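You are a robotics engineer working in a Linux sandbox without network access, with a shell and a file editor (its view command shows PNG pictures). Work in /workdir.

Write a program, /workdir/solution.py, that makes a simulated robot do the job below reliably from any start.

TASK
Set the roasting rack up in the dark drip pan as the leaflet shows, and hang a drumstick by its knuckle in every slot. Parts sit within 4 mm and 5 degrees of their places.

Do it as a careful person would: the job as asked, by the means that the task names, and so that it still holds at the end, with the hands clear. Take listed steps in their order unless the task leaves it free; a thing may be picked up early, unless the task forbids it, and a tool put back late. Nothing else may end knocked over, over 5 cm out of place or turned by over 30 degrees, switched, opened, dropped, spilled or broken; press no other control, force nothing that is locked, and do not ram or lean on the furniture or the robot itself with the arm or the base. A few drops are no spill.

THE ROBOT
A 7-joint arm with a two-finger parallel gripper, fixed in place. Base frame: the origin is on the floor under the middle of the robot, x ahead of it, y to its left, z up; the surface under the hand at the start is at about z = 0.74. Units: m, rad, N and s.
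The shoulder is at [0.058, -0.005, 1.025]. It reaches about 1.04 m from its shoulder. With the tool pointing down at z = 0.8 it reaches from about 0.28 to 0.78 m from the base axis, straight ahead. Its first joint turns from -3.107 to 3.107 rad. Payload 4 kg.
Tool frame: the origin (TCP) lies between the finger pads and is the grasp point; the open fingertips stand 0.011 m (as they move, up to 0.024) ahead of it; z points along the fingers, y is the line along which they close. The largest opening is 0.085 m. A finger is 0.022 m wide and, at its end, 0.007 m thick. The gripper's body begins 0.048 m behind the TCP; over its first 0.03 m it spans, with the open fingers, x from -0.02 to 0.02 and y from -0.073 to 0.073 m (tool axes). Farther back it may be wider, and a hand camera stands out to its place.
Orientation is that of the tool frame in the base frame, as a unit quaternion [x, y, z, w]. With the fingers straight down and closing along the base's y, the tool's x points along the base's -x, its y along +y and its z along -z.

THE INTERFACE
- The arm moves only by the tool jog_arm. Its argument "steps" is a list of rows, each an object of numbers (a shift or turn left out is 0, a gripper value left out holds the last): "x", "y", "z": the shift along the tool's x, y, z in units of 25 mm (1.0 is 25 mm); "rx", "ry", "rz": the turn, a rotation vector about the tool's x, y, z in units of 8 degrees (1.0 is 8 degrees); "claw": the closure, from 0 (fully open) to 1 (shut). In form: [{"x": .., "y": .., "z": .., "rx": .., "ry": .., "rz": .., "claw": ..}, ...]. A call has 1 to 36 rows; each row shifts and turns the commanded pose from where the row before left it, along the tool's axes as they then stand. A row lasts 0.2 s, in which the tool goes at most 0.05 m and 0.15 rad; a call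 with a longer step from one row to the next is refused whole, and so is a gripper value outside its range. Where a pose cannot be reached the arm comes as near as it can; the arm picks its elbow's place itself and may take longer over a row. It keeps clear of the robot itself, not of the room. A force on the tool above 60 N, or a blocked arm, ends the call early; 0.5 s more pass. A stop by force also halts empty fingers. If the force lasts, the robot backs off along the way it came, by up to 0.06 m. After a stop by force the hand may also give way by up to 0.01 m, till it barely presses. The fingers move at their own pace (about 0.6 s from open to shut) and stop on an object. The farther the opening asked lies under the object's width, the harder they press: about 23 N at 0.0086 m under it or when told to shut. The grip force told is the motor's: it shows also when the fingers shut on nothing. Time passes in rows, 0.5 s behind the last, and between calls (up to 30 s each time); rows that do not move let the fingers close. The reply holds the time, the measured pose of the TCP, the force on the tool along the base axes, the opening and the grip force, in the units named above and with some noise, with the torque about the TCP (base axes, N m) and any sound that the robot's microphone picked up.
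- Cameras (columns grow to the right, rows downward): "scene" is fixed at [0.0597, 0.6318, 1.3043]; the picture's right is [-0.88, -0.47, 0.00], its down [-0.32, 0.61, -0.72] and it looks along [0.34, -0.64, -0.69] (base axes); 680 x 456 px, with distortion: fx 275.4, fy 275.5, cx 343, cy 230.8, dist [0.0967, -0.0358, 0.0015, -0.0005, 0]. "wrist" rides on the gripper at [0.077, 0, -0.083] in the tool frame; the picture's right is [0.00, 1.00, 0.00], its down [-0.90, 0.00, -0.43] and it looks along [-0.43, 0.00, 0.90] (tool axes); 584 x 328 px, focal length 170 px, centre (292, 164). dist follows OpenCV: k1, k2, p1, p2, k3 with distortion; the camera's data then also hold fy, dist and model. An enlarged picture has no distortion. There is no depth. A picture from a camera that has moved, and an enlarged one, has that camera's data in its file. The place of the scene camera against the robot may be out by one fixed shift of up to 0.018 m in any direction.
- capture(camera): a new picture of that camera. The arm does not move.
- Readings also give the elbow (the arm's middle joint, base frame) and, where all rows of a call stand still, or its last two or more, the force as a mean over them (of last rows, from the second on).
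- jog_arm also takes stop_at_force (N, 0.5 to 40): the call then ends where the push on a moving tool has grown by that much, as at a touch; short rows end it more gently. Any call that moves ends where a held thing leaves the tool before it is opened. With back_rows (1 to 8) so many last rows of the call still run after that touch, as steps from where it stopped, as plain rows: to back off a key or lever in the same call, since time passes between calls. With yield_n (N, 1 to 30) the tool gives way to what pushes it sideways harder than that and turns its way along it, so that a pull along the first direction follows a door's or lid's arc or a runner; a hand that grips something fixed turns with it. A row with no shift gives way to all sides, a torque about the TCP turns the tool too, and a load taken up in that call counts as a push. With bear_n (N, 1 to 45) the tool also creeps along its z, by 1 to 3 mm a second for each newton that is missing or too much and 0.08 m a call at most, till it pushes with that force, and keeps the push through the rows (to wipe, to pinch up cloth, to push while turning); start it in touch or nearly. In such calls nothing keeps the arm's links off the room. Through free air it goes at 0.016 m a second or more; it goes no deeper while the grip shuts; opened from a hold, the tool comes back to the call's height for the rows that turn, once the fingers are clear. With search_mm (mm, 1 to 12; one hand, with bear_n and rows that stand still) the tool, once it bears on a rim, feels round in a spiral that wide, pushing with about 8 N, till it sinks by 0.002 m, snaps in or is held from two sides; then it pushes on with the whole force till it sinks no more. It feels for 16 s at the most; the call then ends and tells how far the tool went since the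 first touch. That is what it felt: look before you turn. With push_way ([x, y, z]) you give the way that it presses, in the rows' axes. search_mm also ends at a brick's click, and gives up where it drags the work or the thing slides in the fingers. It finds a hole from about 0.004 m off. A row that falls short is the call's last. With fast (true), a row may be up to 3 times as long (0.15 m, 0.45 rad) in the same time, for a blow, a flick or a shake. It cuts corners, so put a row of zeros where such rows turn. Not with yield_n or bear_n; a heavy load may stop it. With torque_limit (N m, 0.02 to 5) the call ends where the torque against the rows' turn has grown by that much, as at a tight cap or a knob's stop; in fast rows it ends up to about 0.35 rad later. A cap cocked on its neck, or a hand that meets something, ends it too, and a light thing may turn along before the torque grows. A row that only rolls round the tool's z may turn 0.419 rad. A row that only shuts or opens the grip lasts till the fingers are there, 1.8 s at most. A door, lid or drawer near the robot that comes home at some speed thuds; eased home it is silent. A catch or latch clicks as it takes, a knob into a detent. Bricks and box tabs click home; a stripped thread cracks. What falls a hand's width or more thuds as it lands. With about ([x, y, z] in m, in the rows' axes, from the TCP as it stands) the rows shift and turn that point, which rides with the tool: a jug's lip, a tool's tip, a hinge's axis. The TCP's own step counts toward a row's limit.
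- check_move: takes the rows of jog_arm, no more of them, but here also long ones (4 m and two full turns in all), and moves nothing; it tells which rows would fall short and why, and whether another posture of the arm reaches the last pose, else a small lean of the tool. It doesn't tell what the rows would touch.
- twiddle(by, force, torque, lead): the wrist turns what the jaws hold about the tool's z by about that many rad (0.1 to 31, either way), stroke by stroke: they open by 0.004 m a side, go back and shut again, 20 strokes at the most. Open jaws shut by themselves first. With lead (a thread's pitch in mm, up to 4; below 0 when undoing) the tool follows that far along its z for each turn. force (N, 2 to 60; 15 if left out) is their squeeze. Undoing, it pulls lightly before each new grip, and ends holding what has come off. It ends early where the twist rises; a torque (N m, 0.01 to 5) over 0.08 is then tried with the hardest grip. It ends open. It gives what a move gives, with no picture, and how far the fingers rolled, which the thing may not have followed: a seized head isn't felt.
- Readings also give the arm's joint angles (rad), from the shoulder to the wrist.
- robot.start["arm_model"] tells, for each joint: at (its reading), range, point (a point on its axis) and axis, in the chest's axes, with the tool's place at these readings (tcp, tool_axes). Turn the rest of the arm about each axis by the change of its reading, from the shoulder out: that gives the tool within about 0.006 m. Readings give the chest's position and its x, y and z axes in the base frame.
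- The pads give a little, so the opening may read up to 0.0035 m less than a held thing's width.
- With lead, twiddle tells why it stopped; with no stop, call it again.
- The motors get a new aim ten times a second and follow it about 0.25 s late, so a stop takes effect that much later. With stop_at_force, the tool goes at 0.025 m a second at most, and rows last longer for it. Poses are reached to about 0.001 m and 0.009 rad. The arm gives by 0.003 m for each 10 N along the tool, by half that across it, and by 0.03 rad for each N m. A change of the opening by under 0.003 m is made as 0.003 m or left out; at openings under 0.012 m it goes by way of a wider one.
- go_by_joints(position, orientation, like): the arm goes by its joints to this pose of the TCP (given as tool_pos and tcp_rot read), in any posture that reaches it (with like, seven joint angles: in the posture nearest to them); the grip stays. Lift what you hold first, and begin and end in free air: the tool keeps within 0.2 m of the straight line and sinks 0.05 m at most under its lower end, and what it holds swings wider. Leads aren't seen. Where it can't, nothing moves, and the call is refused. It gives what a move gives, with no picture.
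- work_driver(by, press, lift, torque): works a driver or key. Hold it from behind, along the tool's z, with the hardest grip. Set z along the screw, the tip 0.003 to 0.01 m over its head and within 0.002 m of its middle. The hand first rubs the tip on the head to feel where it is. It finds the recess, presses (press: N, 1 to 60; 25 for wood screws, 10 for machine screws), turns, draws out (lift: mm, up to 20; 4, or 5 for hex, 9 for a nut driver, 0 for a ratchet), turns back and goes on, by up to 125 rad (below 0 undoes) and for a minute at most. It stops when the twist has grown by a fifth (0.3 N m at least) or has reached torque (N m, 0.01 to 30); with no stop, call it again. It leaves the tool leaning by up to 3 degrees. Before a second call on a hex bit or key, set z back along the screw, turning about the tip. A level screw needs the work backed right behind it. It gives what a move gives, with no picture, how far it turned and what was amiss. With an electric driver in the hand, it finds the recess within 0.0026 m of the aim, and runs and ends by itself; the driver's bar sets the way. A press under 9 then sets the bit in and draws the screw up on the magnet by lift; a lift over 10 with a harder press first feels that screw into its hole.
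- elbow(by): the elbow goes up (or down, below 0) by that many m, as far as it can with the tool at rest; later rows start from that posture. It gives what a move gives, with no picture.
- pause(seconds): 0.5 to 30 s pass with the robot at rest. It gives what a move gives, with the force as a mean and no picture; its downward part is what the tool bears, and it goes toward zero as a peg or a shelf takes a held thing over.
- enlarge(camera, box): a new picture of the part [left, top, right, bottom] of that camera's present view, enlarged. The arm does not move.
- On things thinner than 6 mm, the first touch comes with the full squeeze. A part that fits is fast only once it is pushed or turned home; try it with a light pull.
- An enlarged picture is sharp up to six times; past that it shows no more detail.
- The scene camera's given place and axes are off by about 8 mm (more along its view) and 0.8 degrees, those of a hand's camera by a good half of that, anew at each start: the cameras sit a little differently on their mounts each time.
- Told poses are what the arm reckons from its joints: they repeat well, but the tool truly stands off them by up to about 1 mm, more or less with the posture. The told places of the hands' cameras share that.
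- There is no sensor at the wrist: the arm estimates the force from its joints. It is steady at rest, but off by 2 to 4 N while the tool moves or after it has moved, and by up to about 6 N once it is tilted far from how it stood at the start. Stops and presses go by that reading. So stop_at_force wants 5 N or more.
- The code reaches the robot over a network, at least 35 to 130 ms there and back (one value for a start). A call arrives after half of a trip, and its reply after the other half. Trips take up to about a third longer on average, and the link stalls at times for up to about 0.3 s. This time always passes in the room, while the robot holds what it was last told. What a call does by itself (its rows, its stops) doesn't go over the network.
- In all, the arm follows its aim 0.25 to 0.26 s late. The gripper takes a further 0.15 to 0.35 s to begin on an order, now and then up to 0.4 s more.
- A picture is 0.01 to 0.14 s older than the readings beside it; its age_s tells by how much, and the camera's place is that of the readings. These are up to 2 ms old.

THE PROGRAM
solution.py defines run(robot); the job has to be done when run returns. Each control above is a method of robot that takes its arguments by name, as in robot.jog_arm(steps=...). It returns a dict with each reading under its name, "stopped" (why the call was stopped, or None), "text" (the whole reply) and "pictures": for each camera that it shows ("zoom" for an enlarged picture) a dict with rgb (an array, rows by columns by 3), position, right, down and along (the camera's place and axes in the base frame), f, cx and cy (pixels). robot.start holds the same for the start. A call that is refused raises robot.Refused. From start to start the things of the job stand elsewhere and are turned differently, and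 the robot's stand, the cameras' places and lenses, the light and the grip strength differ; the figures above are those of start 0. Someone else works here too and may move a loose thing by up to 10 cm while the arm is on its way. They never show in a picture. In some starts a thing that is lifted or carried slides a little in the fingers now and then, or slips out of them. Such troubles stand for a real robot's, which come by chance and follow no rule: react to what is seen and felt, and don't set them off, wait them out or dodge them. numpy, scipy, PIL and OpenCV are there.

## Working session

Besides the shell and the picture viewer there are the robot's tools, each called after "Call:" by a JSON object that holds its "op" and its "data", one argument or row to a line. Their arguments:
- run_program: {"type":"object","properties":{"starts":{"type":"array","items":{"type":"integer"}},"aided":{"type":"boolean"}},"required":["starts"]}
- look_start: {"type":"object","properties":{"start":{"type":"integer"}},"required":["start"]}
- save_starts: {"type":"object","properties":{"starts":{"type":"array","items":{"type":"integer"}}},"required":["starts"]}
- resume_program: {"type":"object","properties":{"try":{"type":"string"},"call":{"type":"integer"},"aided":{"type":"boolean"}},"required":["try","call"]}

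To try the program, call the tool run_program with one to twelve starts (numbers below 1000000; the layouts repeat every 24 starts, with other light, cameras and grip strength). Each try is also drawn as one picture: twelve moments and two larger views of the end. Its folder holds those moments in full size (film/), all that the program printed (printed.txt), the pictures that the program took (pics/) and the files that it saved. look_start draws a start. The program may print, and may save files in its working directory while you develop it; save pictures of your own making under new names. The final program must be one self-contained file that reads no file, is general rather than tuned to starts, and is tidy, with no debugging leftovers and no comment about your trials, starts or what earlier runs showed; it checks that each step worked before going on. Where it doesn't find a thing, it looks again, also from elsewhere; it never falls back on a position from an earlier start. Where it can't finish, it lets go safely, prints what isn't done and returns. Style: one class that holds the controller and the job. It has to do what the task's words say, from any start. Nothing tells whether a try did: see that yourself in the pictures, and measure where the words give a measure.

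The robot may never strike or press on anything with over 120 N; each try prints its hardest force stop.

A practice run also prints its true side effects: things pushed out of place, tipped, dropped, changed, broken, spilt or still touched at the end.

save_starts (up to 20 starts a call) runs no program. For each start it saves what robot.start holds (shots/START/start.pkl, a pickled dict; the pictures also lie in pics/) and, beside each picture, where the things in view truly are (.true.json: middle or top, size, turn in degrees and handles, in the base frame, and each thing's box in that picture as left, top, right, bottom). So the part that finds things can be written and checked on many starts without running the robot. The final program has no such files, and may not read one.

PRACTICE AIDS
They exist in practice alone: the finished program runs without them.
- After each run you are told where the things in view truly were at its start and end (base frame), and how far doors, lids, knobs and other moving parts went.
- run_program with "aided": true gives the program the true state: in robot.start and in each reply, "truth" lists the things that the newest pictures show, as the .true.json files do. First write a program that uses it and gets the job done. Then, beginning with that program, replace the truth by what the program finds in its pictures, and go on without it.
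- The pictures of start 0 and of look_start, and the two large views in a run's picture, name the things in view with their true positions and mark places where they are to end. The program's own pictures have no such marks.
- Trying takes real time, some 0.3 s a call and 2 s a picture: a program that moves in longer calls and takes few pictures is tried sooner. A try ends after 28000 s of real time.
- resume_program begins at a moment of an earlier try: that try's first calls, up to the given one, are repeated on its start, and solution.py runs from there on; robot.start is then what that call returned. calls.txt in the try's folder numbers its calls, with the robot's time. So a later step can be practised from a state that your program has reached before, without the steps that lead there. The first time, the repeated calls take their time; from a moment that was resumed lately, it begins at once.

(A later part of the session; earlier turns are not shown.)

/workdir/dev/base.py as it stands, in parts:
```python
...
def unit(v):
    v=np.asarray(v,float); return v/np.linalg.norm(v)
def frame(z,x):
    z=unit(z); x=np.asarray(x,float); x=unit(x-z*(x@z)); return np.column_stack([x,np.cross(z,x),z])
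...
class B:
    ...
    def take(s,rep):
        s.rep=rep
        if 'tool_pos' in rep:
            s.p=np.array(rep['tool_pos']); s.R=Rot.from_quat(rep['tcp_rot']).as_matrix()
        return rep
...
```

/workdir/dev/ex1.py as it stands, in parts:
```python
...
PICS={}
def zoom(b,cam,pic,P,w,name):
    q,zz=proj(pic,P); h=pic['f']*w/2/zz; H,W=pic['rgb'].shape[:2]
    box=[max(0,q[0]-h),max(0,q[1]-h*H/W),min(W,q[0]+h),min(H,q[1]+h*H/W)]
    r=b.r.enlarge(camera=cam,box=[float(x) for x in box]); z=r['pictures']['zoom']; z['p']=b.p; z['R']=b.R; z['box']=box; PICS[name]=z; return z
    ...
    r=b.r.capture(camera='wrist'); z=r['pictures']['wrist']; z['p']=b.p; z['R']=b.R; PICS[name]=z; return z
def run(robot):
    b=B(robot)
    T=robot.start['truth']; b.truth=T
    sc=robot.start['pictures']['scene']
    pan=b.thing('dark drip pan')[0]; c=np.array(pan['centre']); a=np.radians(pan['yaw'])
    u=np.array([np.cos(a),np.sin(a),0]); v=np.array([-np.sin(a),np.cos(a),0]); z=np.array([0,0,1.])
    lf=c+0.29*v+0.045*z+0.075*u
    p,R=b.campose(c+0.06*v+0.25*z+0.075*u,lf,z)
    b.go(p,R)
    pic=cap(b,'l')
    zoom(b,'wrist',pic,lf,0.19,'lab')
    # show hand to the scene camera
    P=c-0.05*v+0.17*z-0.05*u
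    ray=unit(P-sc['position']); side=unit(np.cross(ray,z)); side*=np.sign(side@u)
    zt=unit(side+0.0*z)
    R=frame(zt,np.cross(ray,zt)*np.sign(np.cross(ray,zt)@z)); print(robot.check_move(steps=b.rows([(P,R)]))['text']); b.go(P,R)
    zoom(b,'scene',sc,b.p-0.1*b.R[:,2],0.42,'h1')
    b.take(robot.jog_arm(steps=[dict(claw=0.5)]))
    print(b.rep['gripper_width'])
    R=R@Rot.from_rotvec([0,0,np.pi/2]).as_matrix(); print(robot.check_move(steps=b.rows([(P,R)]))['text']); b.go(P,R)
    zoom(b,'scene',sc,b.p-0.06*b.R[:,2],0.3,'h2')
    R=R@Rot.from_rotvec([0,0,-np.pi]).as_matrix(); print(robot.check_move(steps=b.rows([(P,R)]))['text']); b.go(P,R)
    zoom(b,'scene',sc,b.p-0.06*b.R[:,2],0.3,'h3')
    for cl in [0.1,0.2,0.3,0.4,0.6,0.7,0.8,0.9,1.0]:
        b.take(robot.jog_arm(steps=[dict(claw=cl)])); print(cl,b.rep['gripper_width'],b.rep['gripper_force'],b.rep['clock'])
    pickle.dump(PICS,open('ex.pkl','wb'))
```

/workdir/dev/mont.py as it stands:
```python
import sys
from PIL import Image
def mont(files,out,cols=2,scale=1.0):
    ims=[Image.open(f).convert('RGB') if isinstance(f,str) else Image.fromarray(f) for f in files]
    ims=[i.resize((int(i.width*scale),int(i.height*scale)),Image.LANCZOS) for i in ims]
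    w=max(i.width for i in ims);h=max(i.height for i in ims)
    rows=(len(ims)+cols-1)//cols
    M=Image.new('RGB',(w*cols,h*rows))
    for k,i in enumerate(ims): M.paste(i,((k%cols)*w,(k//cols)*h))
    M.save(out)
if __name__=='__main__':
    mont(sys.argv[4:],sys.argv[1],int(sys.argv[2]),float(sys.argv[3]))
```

Call:
{"op": "run_program", "data": {
  "starts": [9],
  "aided": true
}}

```text
start 9: the program ran to its end; ended at 22 s after 22 calls; force stops 0; side effects: none; picture: runs/006_start9/film.png
truly, at the start (base frame, m): dark drip pan middle [0.553, 0.233, 0.767], turned -45.0 degrees; steel leg frame middle [0.791, -0.024, 0.824], turned -45.0 degrees; steel leg frame middle [0.848, 0.033, 0.824], turned -45.0 degrees; slotted steel plate middle [0.234, 0.484, 0.764], turned 106.0 degrees; chicken drumstick middle [0.337, 0.293, 0.77], turned 48.0 degrees; chicken drumstick middle [0.393, 0.34, 0.77], turned 45.0 degrees; chicken drumstick middle [0.442, 0.391, 0.77], turned 40.0 degrees; chicken drumstick middle [0.501, 0.445, 0.77], turned 44.0 degrees; chicken drumstick middle [0.613, 0.017, 0.77], turned -140.0 degrees; chicken drumstick middle [0.657, 0.072, 0.77], turned -134.0 degrees; chicken drumstick middle [0.718, 0.122, 0.77], turned -136.0 degrees; chicken drumstick middle [0.768, 0.173, 0.77], turned -131.0 degrees; green cutting board middle [0.553, 0.233, 0.746], turned -45.0 degrees
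truly, at the end (base frame, m): dark drip pan middle [0.553, 0.233, 0.767], turned -45.0 degrees; steel leg frame middle [0.791, -0.024, 0.824], turned -45.0 degrees; steel leg frame middle [0.848, 0.033, 0.824], turned -45.0 degrees; slotted steel plate middle [0.234, 0.484, 0.764], turned 106.0 degrees; chicken drumstick middle [0.337, 0.293, 0.77], turned 48.0 degrees; chicken drumstick middle [0.393, 0.34, 0.77], turned 45.0 degrees; chicken drumstick middle [0.442, 0.391, 0.77], turned 40.0 degrees; chicken drumstick middle [0.501, 0.445, 0.77], turned 44.0 degrees; chicken drumstick middle [0.613, 0.017, 0.77], turned -140.0 degrees; chicken drumstick middle [0.657, 0.072, 0.77], turned -134.0 degrees; chicken drumstick middle [0.718, 0.122, 0.77], turned -136.0 degrees; chicken drumstick middle [0.768, 0.173, 0.77], turned -131.0 degrees; green cutting board middle [0.553, 0.233, 0.746], turned -45.0 degrees; drumstick rack leaflet middle [0.711, 0.543, 0.873], turned -47.0 degrees; frame stand middle [0.821, 0.006, 0.767], turned -45.0 degrees
go [0.6897 0.2636 0.9199] err [ 0.3  0.  -0.4] [-0.11 -0.11  0.05] None [-0.2, -3.9, -1.8] [0.129, 0.853, 0.007, 1.944, -2.381, 1.03, 2.897] []
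would fall short: row 7, 8, 9 (row 7: joint 4, 6, 7 at its end (1 is at the shoulder); short by 0.007 m and 0.035 rad; no clear posture reaches the last pose from here; it does with the tool turned by [0.07, -0.192, 0.157] rad about the base axes)
go [0.4823 0.233  0.937 ] err [52.9  8.8 -3.6] [-13.12  -3.54   7.93] None [-0.2, -3.0, -1.7] [0.068, 1.229, -0.56, 2.531, -2.991, 2.018, 3.061] []
0.0433
would fall short: row 2, 4, 6, 8, 10, 12, 14 (row 2: joint 4, 6, 7 at its end (1 is at the shoulder); short by 0.004 m and 0.07 rad; no clear posture reaches the last pose from here; it does with the tool turned by [0.052, -0.157, -0.209] rad about the base axes)
go [0.4823 0.233  0.937 ] err [48.6  8.4 -4.4] [-86.55 -33.05   6.09] None [-0.9, -3.5, -0.5] [-0.01, 1.333, -0.698, 2.532, -2.932, 2.049, 3.063] []
would fall short: row 1, 2, 3, 4, 5, 6, 7, 8, 9, 10, 11, 12 (row 1: joint 4, 6, 7 at its end (1 is at the shoulder); short by 0.004 m and 0.105 rad; no clear posture reaches the last pose from here; it does with the tool turned by [0.07, -0.192, 0.157] rad about the base axes)
go [0.4823 0.233  0.937 ] err [49.1  9.4 -4.7] [80.17 31.94  5.24] None [-0.8, -3.9, -0.8] [-0.003, 1.33, -0.689, 2.529, -2.932, 2.051, 3.072] []
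0.1 0.0771 0.1 12.5
0.2 0.068 0.0 13.7
0.3 0.06 0.1 14.8
0.4 0.0513 0.0 16.0
0.6 0.0338 0.0 17.2
0.7 0.0251 0.1 18.2
0.8 0.0171 0.1 19.4
0.9 0.0084 0.0 20.6
1.0 0.0 28.8 21.7
```

```bash
cd /workdir && python3 -c "
import pickle,sys,glob
sys.path.insert(0,'dev')
from mont import mont
P=pickle.load(open('runs/006_start9/ex.pkl','rb'))
mont([P[k]['rgb'] for k in ['lab','h1','h2','h3']],'m1.png',2,1.1)
for k in P: print(k,{a:b for a,b in P[k].items() if a in('f','cx','cy','position')})
"
```

```text
l {'position': array([0.6489, 0.2225, 1.0168]), 'f': 169.7, 'cx': 292.0, 'cy': 164.0}
lab {'position': array([0.6489, 0.2224, 1.0171]), 'f': 945.1, 'cx': 297.6, 'cy': 163.7}
h1 {'position': array([0.3977, 0.4964, 1.2959]), 'f': 656.3, 'cx': 656.0, 'cy': 500.8}
h2 {'position': array([0.3977, 0.4964, 1.2959]), 'f': 901.3, 'cx': 819.0, 'cy': 537.2}
h3 {'position': array([0.3977, 0.4964, 1.2959]), 'f': 902.0, 'cx': 819.0, 'cy': 534.4}
```

View /workdir/m1.png

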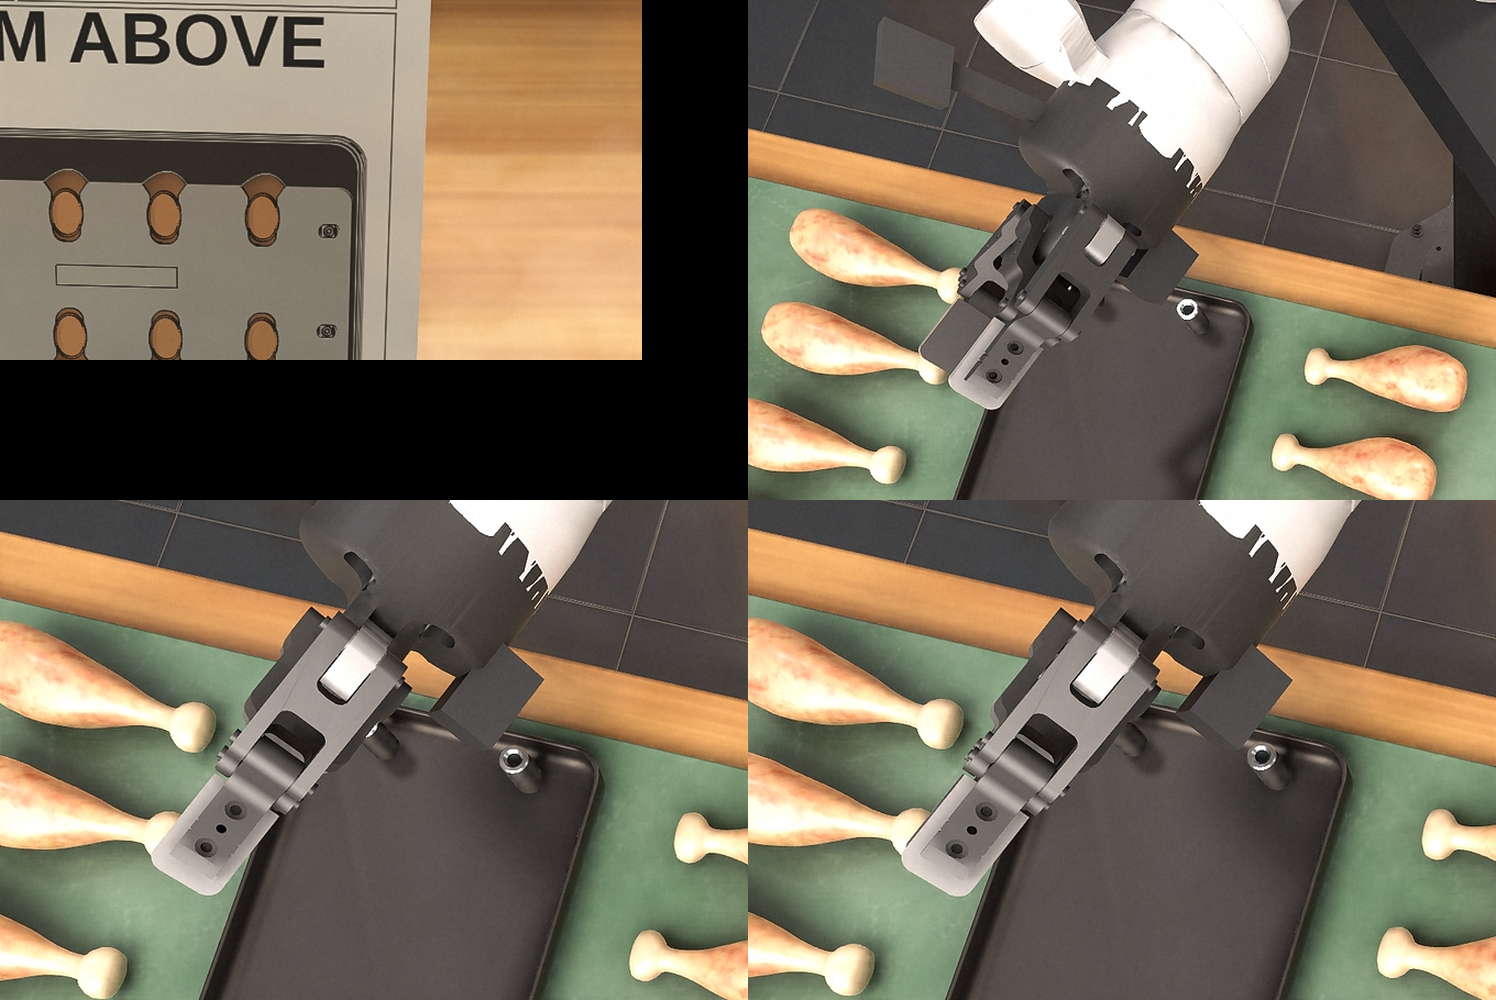

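```bash
cd /workdir
cat > dev/kin.py <<'EOF'
import numpy as np, pickle
from scipy.spatial.transform import Rotation as Rot
def skew(a): return np.array([[0,-a[2],a[1]],[a[2],0,-a[0]],[-a[1],a[0],0]])
class Arm:
    def __init__(s,start):
        m=start['arm_model']; c=np.array(start['chest position']); A=np.array(start['chest axes']).T
        s.q0=np.array(m['at']); s.lim=np.array(m['range']); s.pt=c+np.array(m['point'])@A.T
        s.ax=np.array(m['axis'])@A.T; s.ax/=np.linalg.norm(s.ax,axis=1)[:,None]
        s.tcp=c+A@np.array(m['tcp']); s.Rt=A@np.array(m['tool_axes']).T
        s.K=[skew(a) for a in s.ax]; s.K2=[k@k for k in s.K]
    def fk(s,q):
        R=np.eye(3); t=np.zeros(3); P=[];A=[]
        for i in range(7):
            P.append(R@s.pt[i]+t); A.append(R@s.ax[i]); d=q[i]-s.q0[i]
            Ri=np.eye(3)+np.sin(d)*s.K[i]+(1-np.cos(d))*s.K2[i]
            t=t+R@(s.pt[i]-Ri@s.pt[i]); R=R@Ri
        return R@s.tcp+t,R@s.Rt,np.array(P),np.array(A)
    def ik(s,p,R,q,it=60):
        q=np.array(q,float)
        for k in range(it):
            pp,RR,P,A=s.fk(q)
            e=np.r_[p-pp,0.3*Rot.from_matrix(R@RR.T).as_rotvec()]
            if np.abs(e).max()<1e-4: return q,0
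            J=np.vstack([np.cross(A,pp-P).T,0.3*A.T])
            dq=J.T@np.linalg.solve(J@J.T+1e-4*np.eye(6),e)
            q=np.clip(q+dq*min(1,0.4/np.abs(dq).max()),s.lim[:,0],s.lim[:,1])
        return q,np.abs(e).max()
if __name__=='__main__':
    np.set_printoptions(precision=4,suppress=True)
    for i in range(12):
        st=pickle.load(open(f'shots/{i}/start.pkl','rb')); a=Arm(st)
        p,R,P,A=a.fk(np.zeros(7)); print(i,st['joint angles'],p)
    print(R,P,A)
    print(a.fk([0.129, 0.853, 0.007, 1.944, -2.381, 1.03, 2.897])[0],[0.6900,0.2636,0.9195])
EOF
python3 dev/kin.py
```

```text
0 [-0.421, 0.607, -0.939, 1.365, 0.487, 1.407, 2.634] [0.0601 0.0014 2.0693]
1 [0.998, 0.298, -0.028, 1.555, 0.009, 1.286, 2.114] [0.0601 0.0013 2.0693]
2 [1.361, 0.37, -0.002, 1.581, 0.002, 1.192, 1.777] [0.0603 0.0014 2.0693]
3 [0.958, 0.298, 0.014, 1.379, -0.005, 1.466, 2.197] [0.0601 0.0015 2.0692]
4 [2.203, -0.757, 1.396, 1.569, 0.752, 1.691, 2.384] [0.0601 0.0015 2.0694]
5 [0.262, 0.499, -0.454, 1.335, 0.216, 1.356, 2.429] [0.0601 0.0012 2.0696]
6 [1.367, 0.321, -0.019, 1.511, 0.005, 1.309, 1.754] [0.0598 0.0015 2.0694]
7 [-0.019, 0.464, -0.716, 1.433, 0.305, 1.356, 2.431] [0.0599 0.0014 2.0692]
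8 [1.585, 0.393, -0.033, 1.508, 0.012, 1.239, 1.522] [0.0599 0.0013 2.0694]
9 [1.033, 0.291, -0.009, 1.517, 0.002, 1.332, 2.1] [0.0599 0.0013 2.0694]
10 [-0.077, 0.494, -0.74, 1.429, 0.333, 1.344, 2.466] [0.0597 0.0015 2.0693]
11 [0.705, 0.251, -0.084, 1.452, 0.021, 1.44, 2.354] [0.06   0.0013 2.0693]
[[-1.     -0.     -0.0001]
 [ 0.     -1.      0.    ]
 [-0.0001  0.      1.    ]] [[ 0.0601  0.      0.8964]
 [ 0.0601 -0.0054  1.0248]
 [ 0.0601 -0.0118  1.2352]
 [ 0.0601 -0.0053  1.4455]
 [ 0.0601  0.0011  1.6539]
 [ 0.06    0.0012  1.7598]
 [ 0.06    0.0013  1.9273]] [[ 0.      0.      1.    ]
 [ 0.0001  1.      0.    ]
 [ 0.     -0.0001 -1.    ]
 [ 0.0001  1.      0.    ]
 [ 0.0001 -0.     -1.    ]
 [-0.      1.     -0.0001]
 [ 0.0001 -0.     -1.    ]]
[0.6905 0.2634 0.9197] [0.69, 0.2636, 0.9195]
```

```bash
cd /workdir && python3 - <<'EOF'
s=open('dev/ex1.py').read()
head=s[:s.index('def run')]
open('dev/exh.py','w').write(head)
open('dev/ex1.py','w').write('''
def run(robot):
    b=B(robot)
    sc=robot.start['pictures']['scene']
    z=np.array([0,0,1.]); zt=unit([1,1,0]); u=unit([1,-1,0])
    P=sc['position']+0.09*zt; P[2]=0.93
    for name,x in (('h1',u),('h2',z),('h3',-z)):
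        R=frame(zt,x)
        r=b.take(robot.go_by_joints(position=P.tolist(),orientation=Rot.from_matrix(R).as_quat().tolist())); print(r['text'])
        if name=='h2': b.take(robot.jog_arm(steps=[dict(claw=0.6)]))
        zoom(b,'scene',sc,b.p-0.09*b.R[:,2],0.36,name)
    pickle.dump(PICS,open('ex.pkl','wb'))
''')
EOF
cat dev/base.py dev/exh.py dev/ex1.py > solution.py
```

```text
(no output)
```

Call:
{"op": "run_program", "data": {
  "starts": [9]
}}

```text
start 9: the program ran to its end; ended at 24 s after 7 calls; force stops 0; side effects: none; picture: runs/007_start9/film.png
truly, at the start (base frame, m): dark drip pan middle [0.553, 0.233, 0.767], turned -45.0 degrees; steel leg frame middle [0.791, -0.024, 0.824], turned -45.0 degrees; steel leg frame middle [0.848, 0.033, 0.824], turned -45.0 degrees; slotted steel plate middle [0.234, 0.484, 0.764], turned 106.0 degrees; chicken drumstick middle [0.337, 0.293, 0.77], turned 48.0 degrees; chicken drumstick middle [0.393, 0.34, 0.77], turned 45.0 degrees; chicken drumstick middle [0.442, 0.391, 0.77], turned 40.0 degrees; chicken drumstick middle [0.501, 0.445, 0.77], turned 44.0 degrees; chicken drumstick middle [0.613, 0.017, 0.77], turned -140.0 degrees; chicken drumstick middle [0.657, 0.072, 0.77], turned -134.0 degrees; chicken drumstick middle [0.718, 0.122, 0.77], turned -136.0 degrees; chicken drumstick middle [0.768, 0.173, 0.77], turned -131.0 degrees; green cutting board middle [0.553, 0.233, 0.746], turned -45.0 degrees
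truly, at the end (base frame, m): dark drip pan middle [0.553, 0.233, 0.767], turned -45.0 degrees; steel leg frame middle [0.791, -0.024, 0.824], turned -45.0 degrees; steel leg frame middle [0.848, 0.033, 0.824], turned -45.0 degrees; slotted steel plate middle [0.234, 0.484, 0.764], turned 106.0 degrees; chicken drumstick middle [0.337, 0.293, 0.77], turned 48.0 degrees; chicken drumstick middle [0.393, 0.34, 0.77], turned 45.0 degrees; chicken drumstick middle [0.442, 0.391, 0.77], turned 40.0 degrees; chicken drumstick middle [0.501, 0.445, 0.77], turned 44.0 degrees; chicken drumstick middle [0.613, 0.017, 0.77], turned -140.0 degrees; chicken drumstick middle [0.657, 0.072, 0.77], turned -134.0 degrees; chicken drumstick middle [0.718, 0.122, 0.77], turned -136.0 degrees; chicken drumstick middle [0.768, 0.173, 0.77], turned -131.0 degrees; drumstick rack leaflet middle [0.711, 0.543, 0.873], turned -47.0 degrees; green cutting board middle [0.553, 0.233, 0.746], turned -45.0 degrees
clock: 10.4
tool_pos: [0.4616, 0.5594, 0.9303]
tcp_rot: [0.655, -0.267, 0.272, -0.652]
wrist_force: [-0.7, -3.2, -0.4]
moment: [0.14, 0.18, 0.29]
gripper_width: 0.0851
gripper_force: 0.0
joint angles: [0.82, 1.073, -0.351, 2.023, -0.195, -1.56, -1.25]
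elbow: [0.3161, 0.2662, 1.228]
chest position: [-0.0001, -0.0, 1.0248]
chest axes: [[1.0, 0.0, 0.0], [0.0, 1.0, 0.0], [0.0, 0.0, 1.0]]
clock: 14.5
tool_pos: [0.4613, 0.5601, 0.9299]
tcp_rot: [0.654, 0.27, 0.654, -0.27]
wrist_force: [0.3, -2.9, -1.5]
moment: [0.2, -0.03, 0.3]
gripper_width: 0.0851
gripper_force: 0.1
joint angles: [1.216, 1.033, 0.194, 2.035, -0.33, -1.44, -0.131]
elbow: [0.1909, 0.3381, 1.239]
chest position: [-0.0001, -0.0, 1.0248]
chest axes: [[1.0, 0.0, 0.0], [0.0, 1.0, 0.0], [0.0, 0.0, 1.0]]
clock: 23.7
tool_pos: [0.4615, 0.5601, 0.9302]
tcp_rot: [-0.269, 0.653, 0.272, 0.653]
wrist_force: [-0.4, -3.2, -2.1]
moment: [0.36, -0.2, 0.15]
gripper_width: 0.0346
gripper_force: 0.1
joint angles: [1.691, 1.274, 0.897, 2.051, -0.387, -1.189, 2.365]
elbow: [0.0192, 0.4021, 1.1433]
chest position: [-0.0001, -0.0, 1.0248]
chest axes: [[1.0, 0.0, 0.0], [0.0, 1.0, 0.0], [0.0, 0.0, 1.0]]
```

```bash
cd /workdir && python3 -c "
import pickle,sys,glob,cv2,numpy as np
sys.path.insert(0,'dev')
from mont import mont
P=pickle.load(open('runs/007_start9/ex.pkl','rb'))
out=[]
for k in ['h1','h2']:
    p=P[k]; R=p['R']; t=p['p']
    ax=0 if k=='h1' else 1
    a=np.arange(-0.12,0.12,0.0004); zz=np.arange(-0.24,0.04,0.0004)
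    Z,A=np.meshgrid(zz,-a)
    X=t+Z[...,None]*R[:,2]+A[...,None]*R[:,ax]-p['position']
    d=X@p['along']; mx=p['cx']+p['f']*(X@p['right'])/d; my=p['cy']+p['f']*(X@p['down'])/d
    im=cv2.remap(p['rgb'],mx.astype('f'),my.astype('f'),cv2.INTER_CUBIC); im=(255*(im/255)**0.6).astype('uint8')
    for g in np.arange(-0.24,0.04,0.02):
        x=int((g+0.24)/0.0004); cv2.line(im,(x,0),(x,600),(255,0,0),1); cv2.putText(im,'%d'%round(g*1000),(x+2,12),0,0.4,(255,255,0))
    for g in np.arange(-0.12,0.12,0.02):
        y=int((0.12-g)/0.0004); cv2.line(im,(0,y),(700,y),(255,0,0),1); cv2.putText(im,'%d'%round(g*1000),(2,y-2),0,0.4,(255,255,0))
    out.append(im)
mont(out+[P['h3']['rgb']],'m1.png',2,1)
"
```

```text
(no output)
```

View /workdir/m1.png

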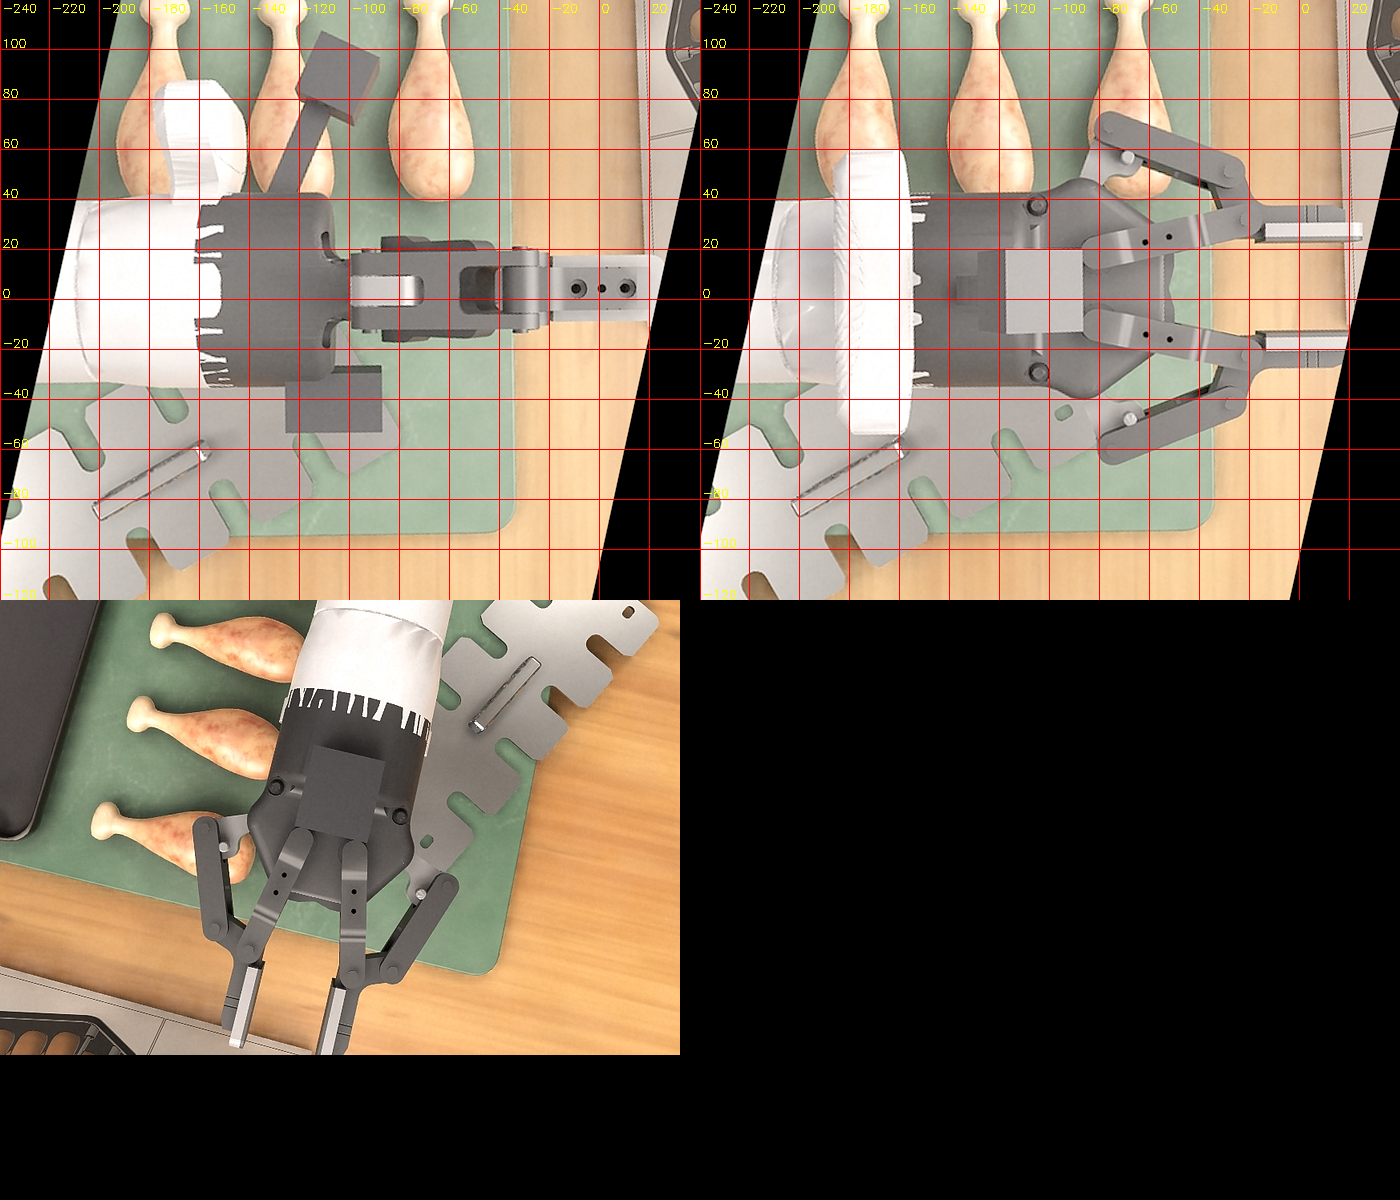

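```bash
cd /workdir
cat > dev/proto.py <<'EOF'
import numpy as np, cv2, pickle
from scipy.spatial.transform import Rotation as Rot
UP=np.array([0,0,1.])
def unit(v):
    v=np.asarray(v,float); return v/np.linalg.norm(v,axis=-1,keepdims=True)
def frame(z,x):
    z=unit(z); x=np.asarray(x,float); x=unit(x-z*(x@z)); return np.column_stack([x,np.cross(z,x),z])
def turn(axis,deg): return Rot.from_rotvec(unit(axis)*np.radians(deg)).as_matrix()
def wrap(a): return (a+np.pi)%(2*np.pi)-np.pi
CAM=np.array([0.077,0,-0.083]); ALONG=unit([-0.43,0,0.90]); DOWN=unit([-0.90,0,-0.43])
SH=np.array([0.06,0,1.0248]); L1,L2,L3=0.4208,0.3143,0.3095
LIM=np.array([[-3.054,3.054],[-2.199,2.199],[-3.054,3.054],[0.035,2.53],[-3.054,3.054],[-2.042,2.042],[-3.054,3.054]])
SW=np.radians(np.arange(-90,91,7.5))
def postures(p,R):
    """(2, n, 7) joint angles over wrist flip and swivel; margin"""
    w=p-L3*R[:,2]-SH; d=np.linalg.norm(w); n=w/d
    reach=L1+L2-d; d=min(d,L1+L2-1e-4)
    a=(L1**2-L2**2+d*d)/(2*d); h=np.sqrt(max(L1**2-a*a,0))
    e1=unit(UP-n*n[2]); e2=np.cross(n,e1)
    E=a*n+h*(np.cos(SW)[:,None]*e1+np.sin(SW)[:,None]*e2)
    up=E/L1; fo=unit(n*d-E)
    q1=np.arctan2(up[:,1],up[:,0]); q2=np.arccos(up[:,2]); q4=np.arccos(np.clip((up*fo).sum(1),-1,1))
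    A=Rot.from_euler('ZY',np.c_[q1,q2]); l=A.inv().apply(fo); q3=-np.arctan2(l[:,1],l[:,0])
    M=((A*Rot.from_euler('ZY',np.c_[-q3,q4])).inv().as_matrix())@R@np.diag([-1,-1,1.])
    q6=np.arccos(np.clip(M[:,2,2],-1,1)); q5=-np.arctan2(M[:,1,2],M[:,0,2]); q7=-np.arctan2(M[:,2,1],-M[:,2,0])
    Q=np.array([np.c_[q1,q2,q3,q4,q5,q6,q7],np.c_[q1,q2,q3,q4,wrap(q5+np.pi),-q6,wrap(q7+np.pi)]])
    m=np.minimum(Q-LIM[:,0],LIM[:,1]-Q).min(-1)
    return Q,np.minimum(m,(reach-0.004)*10)
class B:
    def __init__(s,robot):
        s.r=robot; s.truth={}; s.take(robot.start); s.cp,s.cR=s.p,s.R; s.pics={}
    def take(s,rep):
        s.rep=rep
        if 'tool_pos' in rep:
            s.p=np.array(rep['tool_pos']); s.R=Rot.from_quat(rep['tcp_rot']).as_matrix(); s.q=np.array(rep['joint angles'])
        if rep.get('truth'): s.T=rep['truth']
        return rep
    def thing(s,name): return [t for t in s.T if t['name']==name]
    def rows(s,way,step=0.03,astep=0.12):
        p,R=s.cp,s.cR; out=[]
        for q,Q in way:
            q=np.asarray(q,float)
            rv=Rot.from_matrix(R.T@Q).as_rotvec()
            n=max(1,int(np.ceil(max(np.linalg.norm(q-p)/step,np.linalg.norm(rv)/astep))))
            d=(q-p)/n; dR=Rot.from_rotvec(rv/n).as_matrix()
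            for i in range(n):
                t=R.T@d/0.025; r=np.degrees(rv/n)/8
                out.append(dict(x=t[0],y=t[1],z=t[2],rx=r[0],ry=r[1],rz=r[2])); R=R@dR
            p=q
        return [{k:float(v) for k,v in r.items()} for r in out]
    def show(s,tag,p,R):
        r=s.rep
        print('%-8s t=%.0f'%(tag,r['clock']),'err',np.round((s.p-p)*1000,1),np.round(np.degrees(Rot.from_matrix(s.R@R.T).as_rotvec()),1),'F',r['wrist_force'],'w',r['gripper_width'],r['gripper_force'],'q',np.round(s.q,2),r['stopped'] or '')
    def go(s,p,R=None,step=0.03,tag='go',**kw):
        R=s.cR if R is None else R
        rows=s.rows([(p,R)],step)
        for i in range(0,len(rows),36):
            s.take(s.r.jog_arm(steps=rows[i:i+36],**kw))
            if s.rep['stopped']: break
        s.cp,s.cR=(s.p,s.R) if s.rep['stopped'] else (np.array(p),R)
        s.show(tag,p,R)
        return s.rep
    def grip(s,w):
        s.take(s.r.jog_arm(steps=[dict(claw=float(np.clip(1-w/0.0855,0,1)))])); s.show('grip',s.cp,s.cR)
    def best(s,poses,near=True):
        L=[postures(p,R) for p,R in poses]; m=np.min([l[1] for l in L],0)
        for a,b in zip(L,L[1:]): m=np.where(np.abs(a[0]-b[0]).max(-1)>2.5,-1,m)
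        sc=np.minimum(m,0.35)-0.08*SW**2-0.02*near*np.abs(L[0][0]-s.q).sum(-1)
        k=np.unravel_index(sc.argmax(),sc.shape); return L[0][0][k],m[k],sc[k]
    def fly(s,p,R,then=()):
        q,m,_=s.best([(p,R)]+list(then))
        s.take(s.r.go_by_joints(position=[float(x) for x in p],orientation=Rot.from_matrix(R).as_quat().tolist(),like=q.tolist()))
        s.cp,s.cR=np.array(p),R; print('   like',np.round(q,2),'margin %.2f'%m); s.show('fly',p,R)
    def cap(s,name,cam='wrist'):
        r=s.take(s.r.capture(camera=cam)); z=r['pictures'][cam]; z['p']=s.p; z['R']=s.R; z['truth']=r.get('truth'); s.pics[name]=z; return z
    def zoom(s,name,P,w,cam='wrist'):
        if cam=='wrist':
            d=s.R.T@(P-s.p)-CAM; zz=d@ALONG; q=np.array([292+169.7*d[1]/zz,164+169.7*(d@DOWN)/zz]); f=169.7; H,W=328,584
        else:
            pic=s.sc; d=P-pic['position']; zz=d@pic['along']; f=pic['f']; q=np.array([pic['cx']+f*(d@pic['right'])/zz,pic['cy']+f*(d@pic['down'])/zz]); H,W=456,680
        h=f*w/2/zz
        box=[max(0,q[0]-h),max(0,q[1]-h*H/W),min(W,q[0]+h),min(H,q[1]+h*H/W)]
        try: r=s.take(s.r.enlarge(camera=cam,box=[float(x) for x in box]))
        except s.r.Refused as e: print('zoom refused',e); return
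        z=r['pictures']['zoom']; z['p']=s.p; z['R']=s.R; z['truth']=r.get('truth'); s.pics[name]=z; return z
    def campose(s,eye,target,up):
        a=unit(np.asarray(target)-eye); d=-np.asarray(up,float); d=unit(d-a*(a@d))
        C=np.column_stack([np.cross(d,a),d,a]); T=np.column_stack([[0,1,0],DOWN,ALONG])
        R=C@T.T
        return np.asarray(eye)-R@CAM,R
    def save(s): pickle.dump(s.pics,open('ex.pkl','wb'))
    def axes(s):
        pan=s.thing('dark drip pan')[0]; s.c=np.array(pan['centre']); a=np.radians(pan['yaw'])
        s.u=np.array([np.cos(a),np.sin(a),0]); s.v=np.array([-np.sin(a),np.cos(a),0])
        if 'scene' in s.r.start['pictures']: s.sc=s.r.start['pictures']['scene']
        else: s.sc=s.r.capture(camera='scene')['pictures']['scene']
    def at(s,u,v,z): return np.r_[(s.c+u*s.u+v*s.v)[:2],z]
EOF
cat > dev/ex1.py <<'EOF'
def run(robot):
    b=B(robot); b.axes(); u,v=b.u,b.v
    frames=[np.array(t['centre']) for t in b.thing('steel leg frame')]
    pl=b.thing('slotted steel plate')[0]
    for k,(f,side) in enumerate(zip(frames[::-1],(1,-1))):
        a=np.radians(30); R=frame(u*np.sin(a)-UP*np.cos(a),-u)
        g=np.r_[f[:2],0.868]+0.003*u
        b.grip(0.03)
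        pre=g-0.07*R[:,2]
        b.fly(pre,R,[(g,R),(g+0.06*UP,R)])
        b.cap('fpre%d'%k); b.zoom('fprez%d'%k,g-0.04*UP,0.3)
        b.go(g); b.go(g); b.grip(0)
        b.cap('fin%d'%k)
        b.go(g+0.04*UP,step=0.01,stop_at_force=15)
        b.go(g+0.07*UP)
        b.cap('fup%d'%k)
        t=b.at(0.003,side*0.122,0.868)
        b.go(t+0.07*UP); b.go(t+0.035*UP)
        b.cap('fab%d'%k); b.zoom('fabz%d'%k,b.at(0,side*0.122,0.785),0.14);b.zoom('fabs%d'%k,b.at(0,side*0.122,0.83),0.26,'scene')
        print(b.thing('steel leg frame'))
        b.go(t-0.01*UP,step=0.005,stop_at_force=8)
        print(b.rep['text'])
        b.grip(0.03)
        b.go(b.cp-0.07*R[:,2])
        b.cap('fdone%d'%k)
        print(b.thing('steel leg frame'))
    b.save()
EOF
cat dev/proto.py dev/ex1.py > solution.py
```

```text
(no output)
```

Call:
{"op": "run_program", "data": {
  "starts": [9],
  "aided": true
}}

```text
start 9: the program ran to its end; ended at 40 s after 40 calls; force stops 0; side effects: none; picture: runs/008_start9/film.png
truly, at the start (base frame, m): dark drip pan middle [0.553, 0.233, 0.767], turned -45.0 degrees; steel leg frame middle [0.791, -0.024, 0.824], turned -45.0 degrees; steel leg frame middle [0.848, 0.033, 0.824], turned -45.0 degrees; slotted steel plate middle [0.234, 0.484, 0.764], turned 106.0 degrees; chicken drumstick middle [0.337, 0.293, 0.77], turned 48.0 degrees; chicken drumstick middle [0.393, 0.34, 0.77], turned 45.0 degrees; chicken drumstick middle [0.442, 0.391, 0.77], turned 40.0 degrees; chicken drumstick middle [0.501, 0.445, 0.77], turned 44.0 degrees; chicken drumstick middle [0.613, 0.017, 0.77], turned -140.0 degrees; chicken drumstick middle [0.657, 0.072, 0.77], turned -134.0 degrees; chicken drumstick middle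 [0.718, 0.122, 0.77], turned -136.0 degrees; chicken drumstick middle [0.768, 0.173, 0.77], turned -131.0 degrees; green cutting board middle [0.553, 0.233, 0.746], turned -45.0 degrees
truly, at the end (base frame, m): dark drip pan middle [0.553, 0.233, 0.767], turned -45.0 degrees; steel leg frame middle [0.466, 0.147, 0.822], turned -45.0 degrees; steel leg frame middle [0.639, 0.319, 0.822], turned -45.0 degrees; slotted steel plate middle [0.234, 0.484, 0.764], turned 106.0 degrees; chicken drumstick middle [0.337, 0.293, 0.77], turned 48.0 degrees; chicken drumstick middle [0.393, 0.34, 0.77], turned 45.0 degrees; chicken drumstick middle [0.442, 0.391, 0.77], turned 40.0 degrees; chicken drumstick middle [0.501, 0.445, 0.77], turned 44.0 degrees; chicken drumstick middle [0.613, 0.017, 0.77], turned -140.0 degrees; chicken drumstick middle [0.657, 0.072, 0.77], turned -134.0 degrees; chicken drumstick middle [0.718, 0.122, 0.77], turned -136.0 degrees; chicken drumstick middle [0.768, 0.173, 0.77], turned -131.0 degrees; green cutting board middle [0.553, 0.233, 0.746], turned -45.0 degrees; frame stand middle [0.82, 0.005, 0.767], turned -45.0 degrees
0.89  1.92] 
go       t=26 err [-0.5  0.   0.1] [ 0.1  0.2 -0. ] F [-0.2, -2.7, -1.2] w 0.03 0.0 q [ 0.12  0.96 -0.02  1.04  0.56  0.89  1.92] 
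grip     t=28 err [-0.3  0.4  0.3] [0.2 0.1 0. ] F [0.6, -1.9, -1.1] w 0.0068 39.9 q [ 0.12  0.96 -0.02  1.04  0.56  0.88  1.92] 
go       t=30 err [0.6 0.  0.1] [ 0.1  0.1 -0.1] F [-0.7, -0.5, -1.4] w 0.0068 39.7 q [ 0.11  0.92 -0.04  0.99  0.54  0.97  1.97] 
go       t=30 err [ 0.2 -0.1 -1.3] [ 0.1  0.2 -0. ] F [-0.2, -2.2, -1.5] w 0.0068 39.6 q [ 0.11  0.89 -0.05  0.94  0.53  1.04  2.01] 
go       t=34 err [-0.7 -0.4  1. ] [-0.   0.1 -0.1] F [-1.2, -2.7, -0.5] w 0.0068 39.7 q [ 0.7   0.38 -0.01  1.91  0.68  0.92  1.22] 
go       t=35 err [-0.4 -0.2  0.5] [ 0.1  0.2 -0. ] F [-1.4, -2.2, -0.3] w 0.0068 39.9 q [0.7  0.44 0.01 1.96 0.73 0.83 1.13] 
[{'name': 'steel leg frame', 'centre': [0.466, 0.146, 0.859], 'size': [0.098, 0.007, 0.133], 'yaw': -45.0, 'tilt': 0, 'foot_top_z': [0.792, 0.925]}, {'name': 'steel leg frame', 'centre': [0.639, 0.319, 0.822], 'size': [0.098, 0.007, 0.133], 'yaw': -45.0, 'tilt': 0, 'foot_top_z': [0.756, 0.889]}]
go       t=38 err [-0.2 -0.   9.1] [-0.1 -0.2 -0. ] F [-1.2, -0.8, -0.2] w 0.0068 39.4 q [0.73 0.52 0.04 2.   0.8  0.74 1.03] stopped in row 10: the force on the tool changed by as much as was asked; the commanded pose now lies on the row's line, as far along as the tool got
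clock: 37.7
tool_pos: [0.4687, 0.1446, 0.8671]
tcp_rot: [0.37, 0.892, -0.099, 0.241]
wrist_force: [-1.2, -0.8, -0.2]
moment: [0.29, -0.12, 0.11]
gripper_width: 0.0068
gripper_force: 39.4
joint angles: [0.731, 0.518, 0.038, 2.0, 0.798, 0.744, 1.026]
elbow: [0.219, 0.135, 1.39]
joints allow a turn about the tool's z of: [5.934, -2.269]
chest position: [-0.0001, -0.0, 1.0248]
chest axes: [[1.0, 0.0, 0.0], [0.0, 1.0, 0.0], [0.0, 0.0, 1.0]]
stopped in row 10: the force on the tool changed by as much as was asked; the commanded pose now lies on the row's line, as far along as the tool got
grip     t=39 err [0. 0. 0.] [0. 0. 0.] F [-1.3, -1.0, -0.1] w 0.03 0.1 q [0.73 0.52 0.04 2.   0.8  0.74 1.03] 
go       t=40 err [-0.5 -0.4  0.6] [0.1 0.1 0. ] F [-0.1, -2.2, -0.6] w 0.03 0.0 q [ 0.77  0.4  -0.03  1.94  0.69  0.94  1.11] 
[{'name': 'steel leg frame', 'centre': [0.466, 0.147, 0.822], 'size': [0.098, 0.007, 0.133], 'yaw': -45.0, 'tilt': 0, 'foot_top_z': [0.756, 0.889]}, {'name': 'steel leg frame', 'centre': [0.639, 0.319, 0.822], 'size': [0.098, 0.007, 0.133], 'yaw': -45.0, 'tilt': 0, 'foot_top_z': [0.756, 0.889]}]
```

```bash
cd /workdir && head -24 runs/008_start9/printed.txt | cut -c1-200; cat > dev/show.py <<'EOF'
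import pickle,sys,glob
sys.path.insert(0,'/workdir/dev')
from mont import mont
run=sorted(glob.glob('/workdir/runs/%s*/'%sys.argv[1]))[-1]
P=pickle.load(open(run+'ex.pkl','rb'))
mont([P[k]['rgb'] for k in sys.argv[4:]],'/workdir/m1.png',int(sys.argv[2]),float(sys.argv[3]))
EOF
python3 dev/show.py 008 3 1 fpre0 fprez0 fin0 fab1 fabz1 fabs1 fabz0 fdone1 fabs0
```

```text
grip     t=1 err [-0.1  0.   0.1] [0. 0. 0.] F [0.0, 0.0, 0.0] w 0.0296 0.0 q [ 1.03  0.29 -0.01  1.52  0.    1.33  2.1 ] 
   like [ 0.25  1.05 -0.    0.65  0.48  1.2   1.99] margin 0.15
fly      t=5 err [-0.4 -0.4 -0.1] [-0.  -0.1 -0. ] F [-1.2, -2.3, -0.2] w 0.0296 0.0 q [0.25 1.04 0.   0.65 0.48 1.2  1.99] 
go       t=6 err [ 0.3 -0.5 -0.1] [-0.  -0.1 -0. ] F [-2.2, -2.1, 0.2] w 0.0296 0.0 q [0.2  1.16 0.   0.59 0.48 1.13 2.  ] 
go       t=7 err [ 0.2 -0.4  0. ] [-0.  -0.1 -0. ] F [-2.1, -2.0, 0.5] w 0.0296 0.0 q [0.2  1.16 0.   0.59 0.48 1.13 2.  ] 
grip     t=8 err [ 0.4 -0.2  0.2] [ 0.1 -0.2 -0.1] F [-1.4, -1.7, 0.4] w 0.0068 40.0 q [0.2  1.16 0.   0.6  0.48 1.13 2.  ] 
go       t=11 err [-0.  -0.4  0.5] [-0.  -0.1 -0.1] F [-1.8, -2.8, -0.2] w 0.0068 39.7 q [ 0.2   1.13 -0.01  0.52  0.47  1.22  2.05] 
go       t=11 err [-0.5  0.2 -1.1] [ 0.1  0.1 -0.2] F [-0.3, -2.4, -0.7] w 0.0068 39.5 q [ 0.2   1.13 -0.01  0.44  0.46  1.3   2.09] 
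go       t=14 err [ 0.   0.3 -0.2] [-0.1 -0.1 -0.2] F [-1.1, -1.8, -1.1] w 0.0068 38.9 q [0.74 0.91 0.03 0.91 0.52 1.33 1.49] 
go       t=16 err [ 0.3  1.1 -0.2] [-0.  -0.1 -0. ] F [-0.6, -1.1, -0.7] w 0.0068 38.9 q [0.75 0.94 0.03 0.96 0.53 1.25 1.45] 
[{'name': 'steel leg frame', 'centre': [0.791, -0.024, 0.824], 'size': [0.098, 0.007, 0.133], 'yaw': -45.0, 'tilt': 2, 'foot_top_z': [0.757, 0.89]}, {'name': 'steel leg frame', 'centre': [0.639, 0.32,
go       t=18 err [0.3 0.5 9.1] [-0.1 -0.1 -0.1] F [-1.4, -2.6, 1.0] w 0.0068 39.6 q [0.75 0.98 0.03 1.   0.54 1.18 1.41] stopped in row 10: the force on the tool changed by as much as was asked; the 
clock: 18.5
tool_pos: [0.6417, 0.3176, 0.8671]
tcp_rot: [0.37, 0.892, -0.1, 0.24]
wrist_force: [-1.4, -2.6, 1.0]
moment: [0.36, -0.14, 0.18]
gripper_width: 0.0068
gripper_force: 39.6
joint angles: [0.747, 0.976, 0.033, 1.005, 0.541, 1.185, 1.41]
elbow: [0.319, 0.233, 1.261]
joints allow a turn about the tool's z of: [5.236, -1.745]
chest position: [-0.0001, -0.0, 1.0248]
chest axes: [[1.0, 0.0, 0.0], [0.0, 1.0, 0.0], [0.0, 0.0, 1.0]]
```

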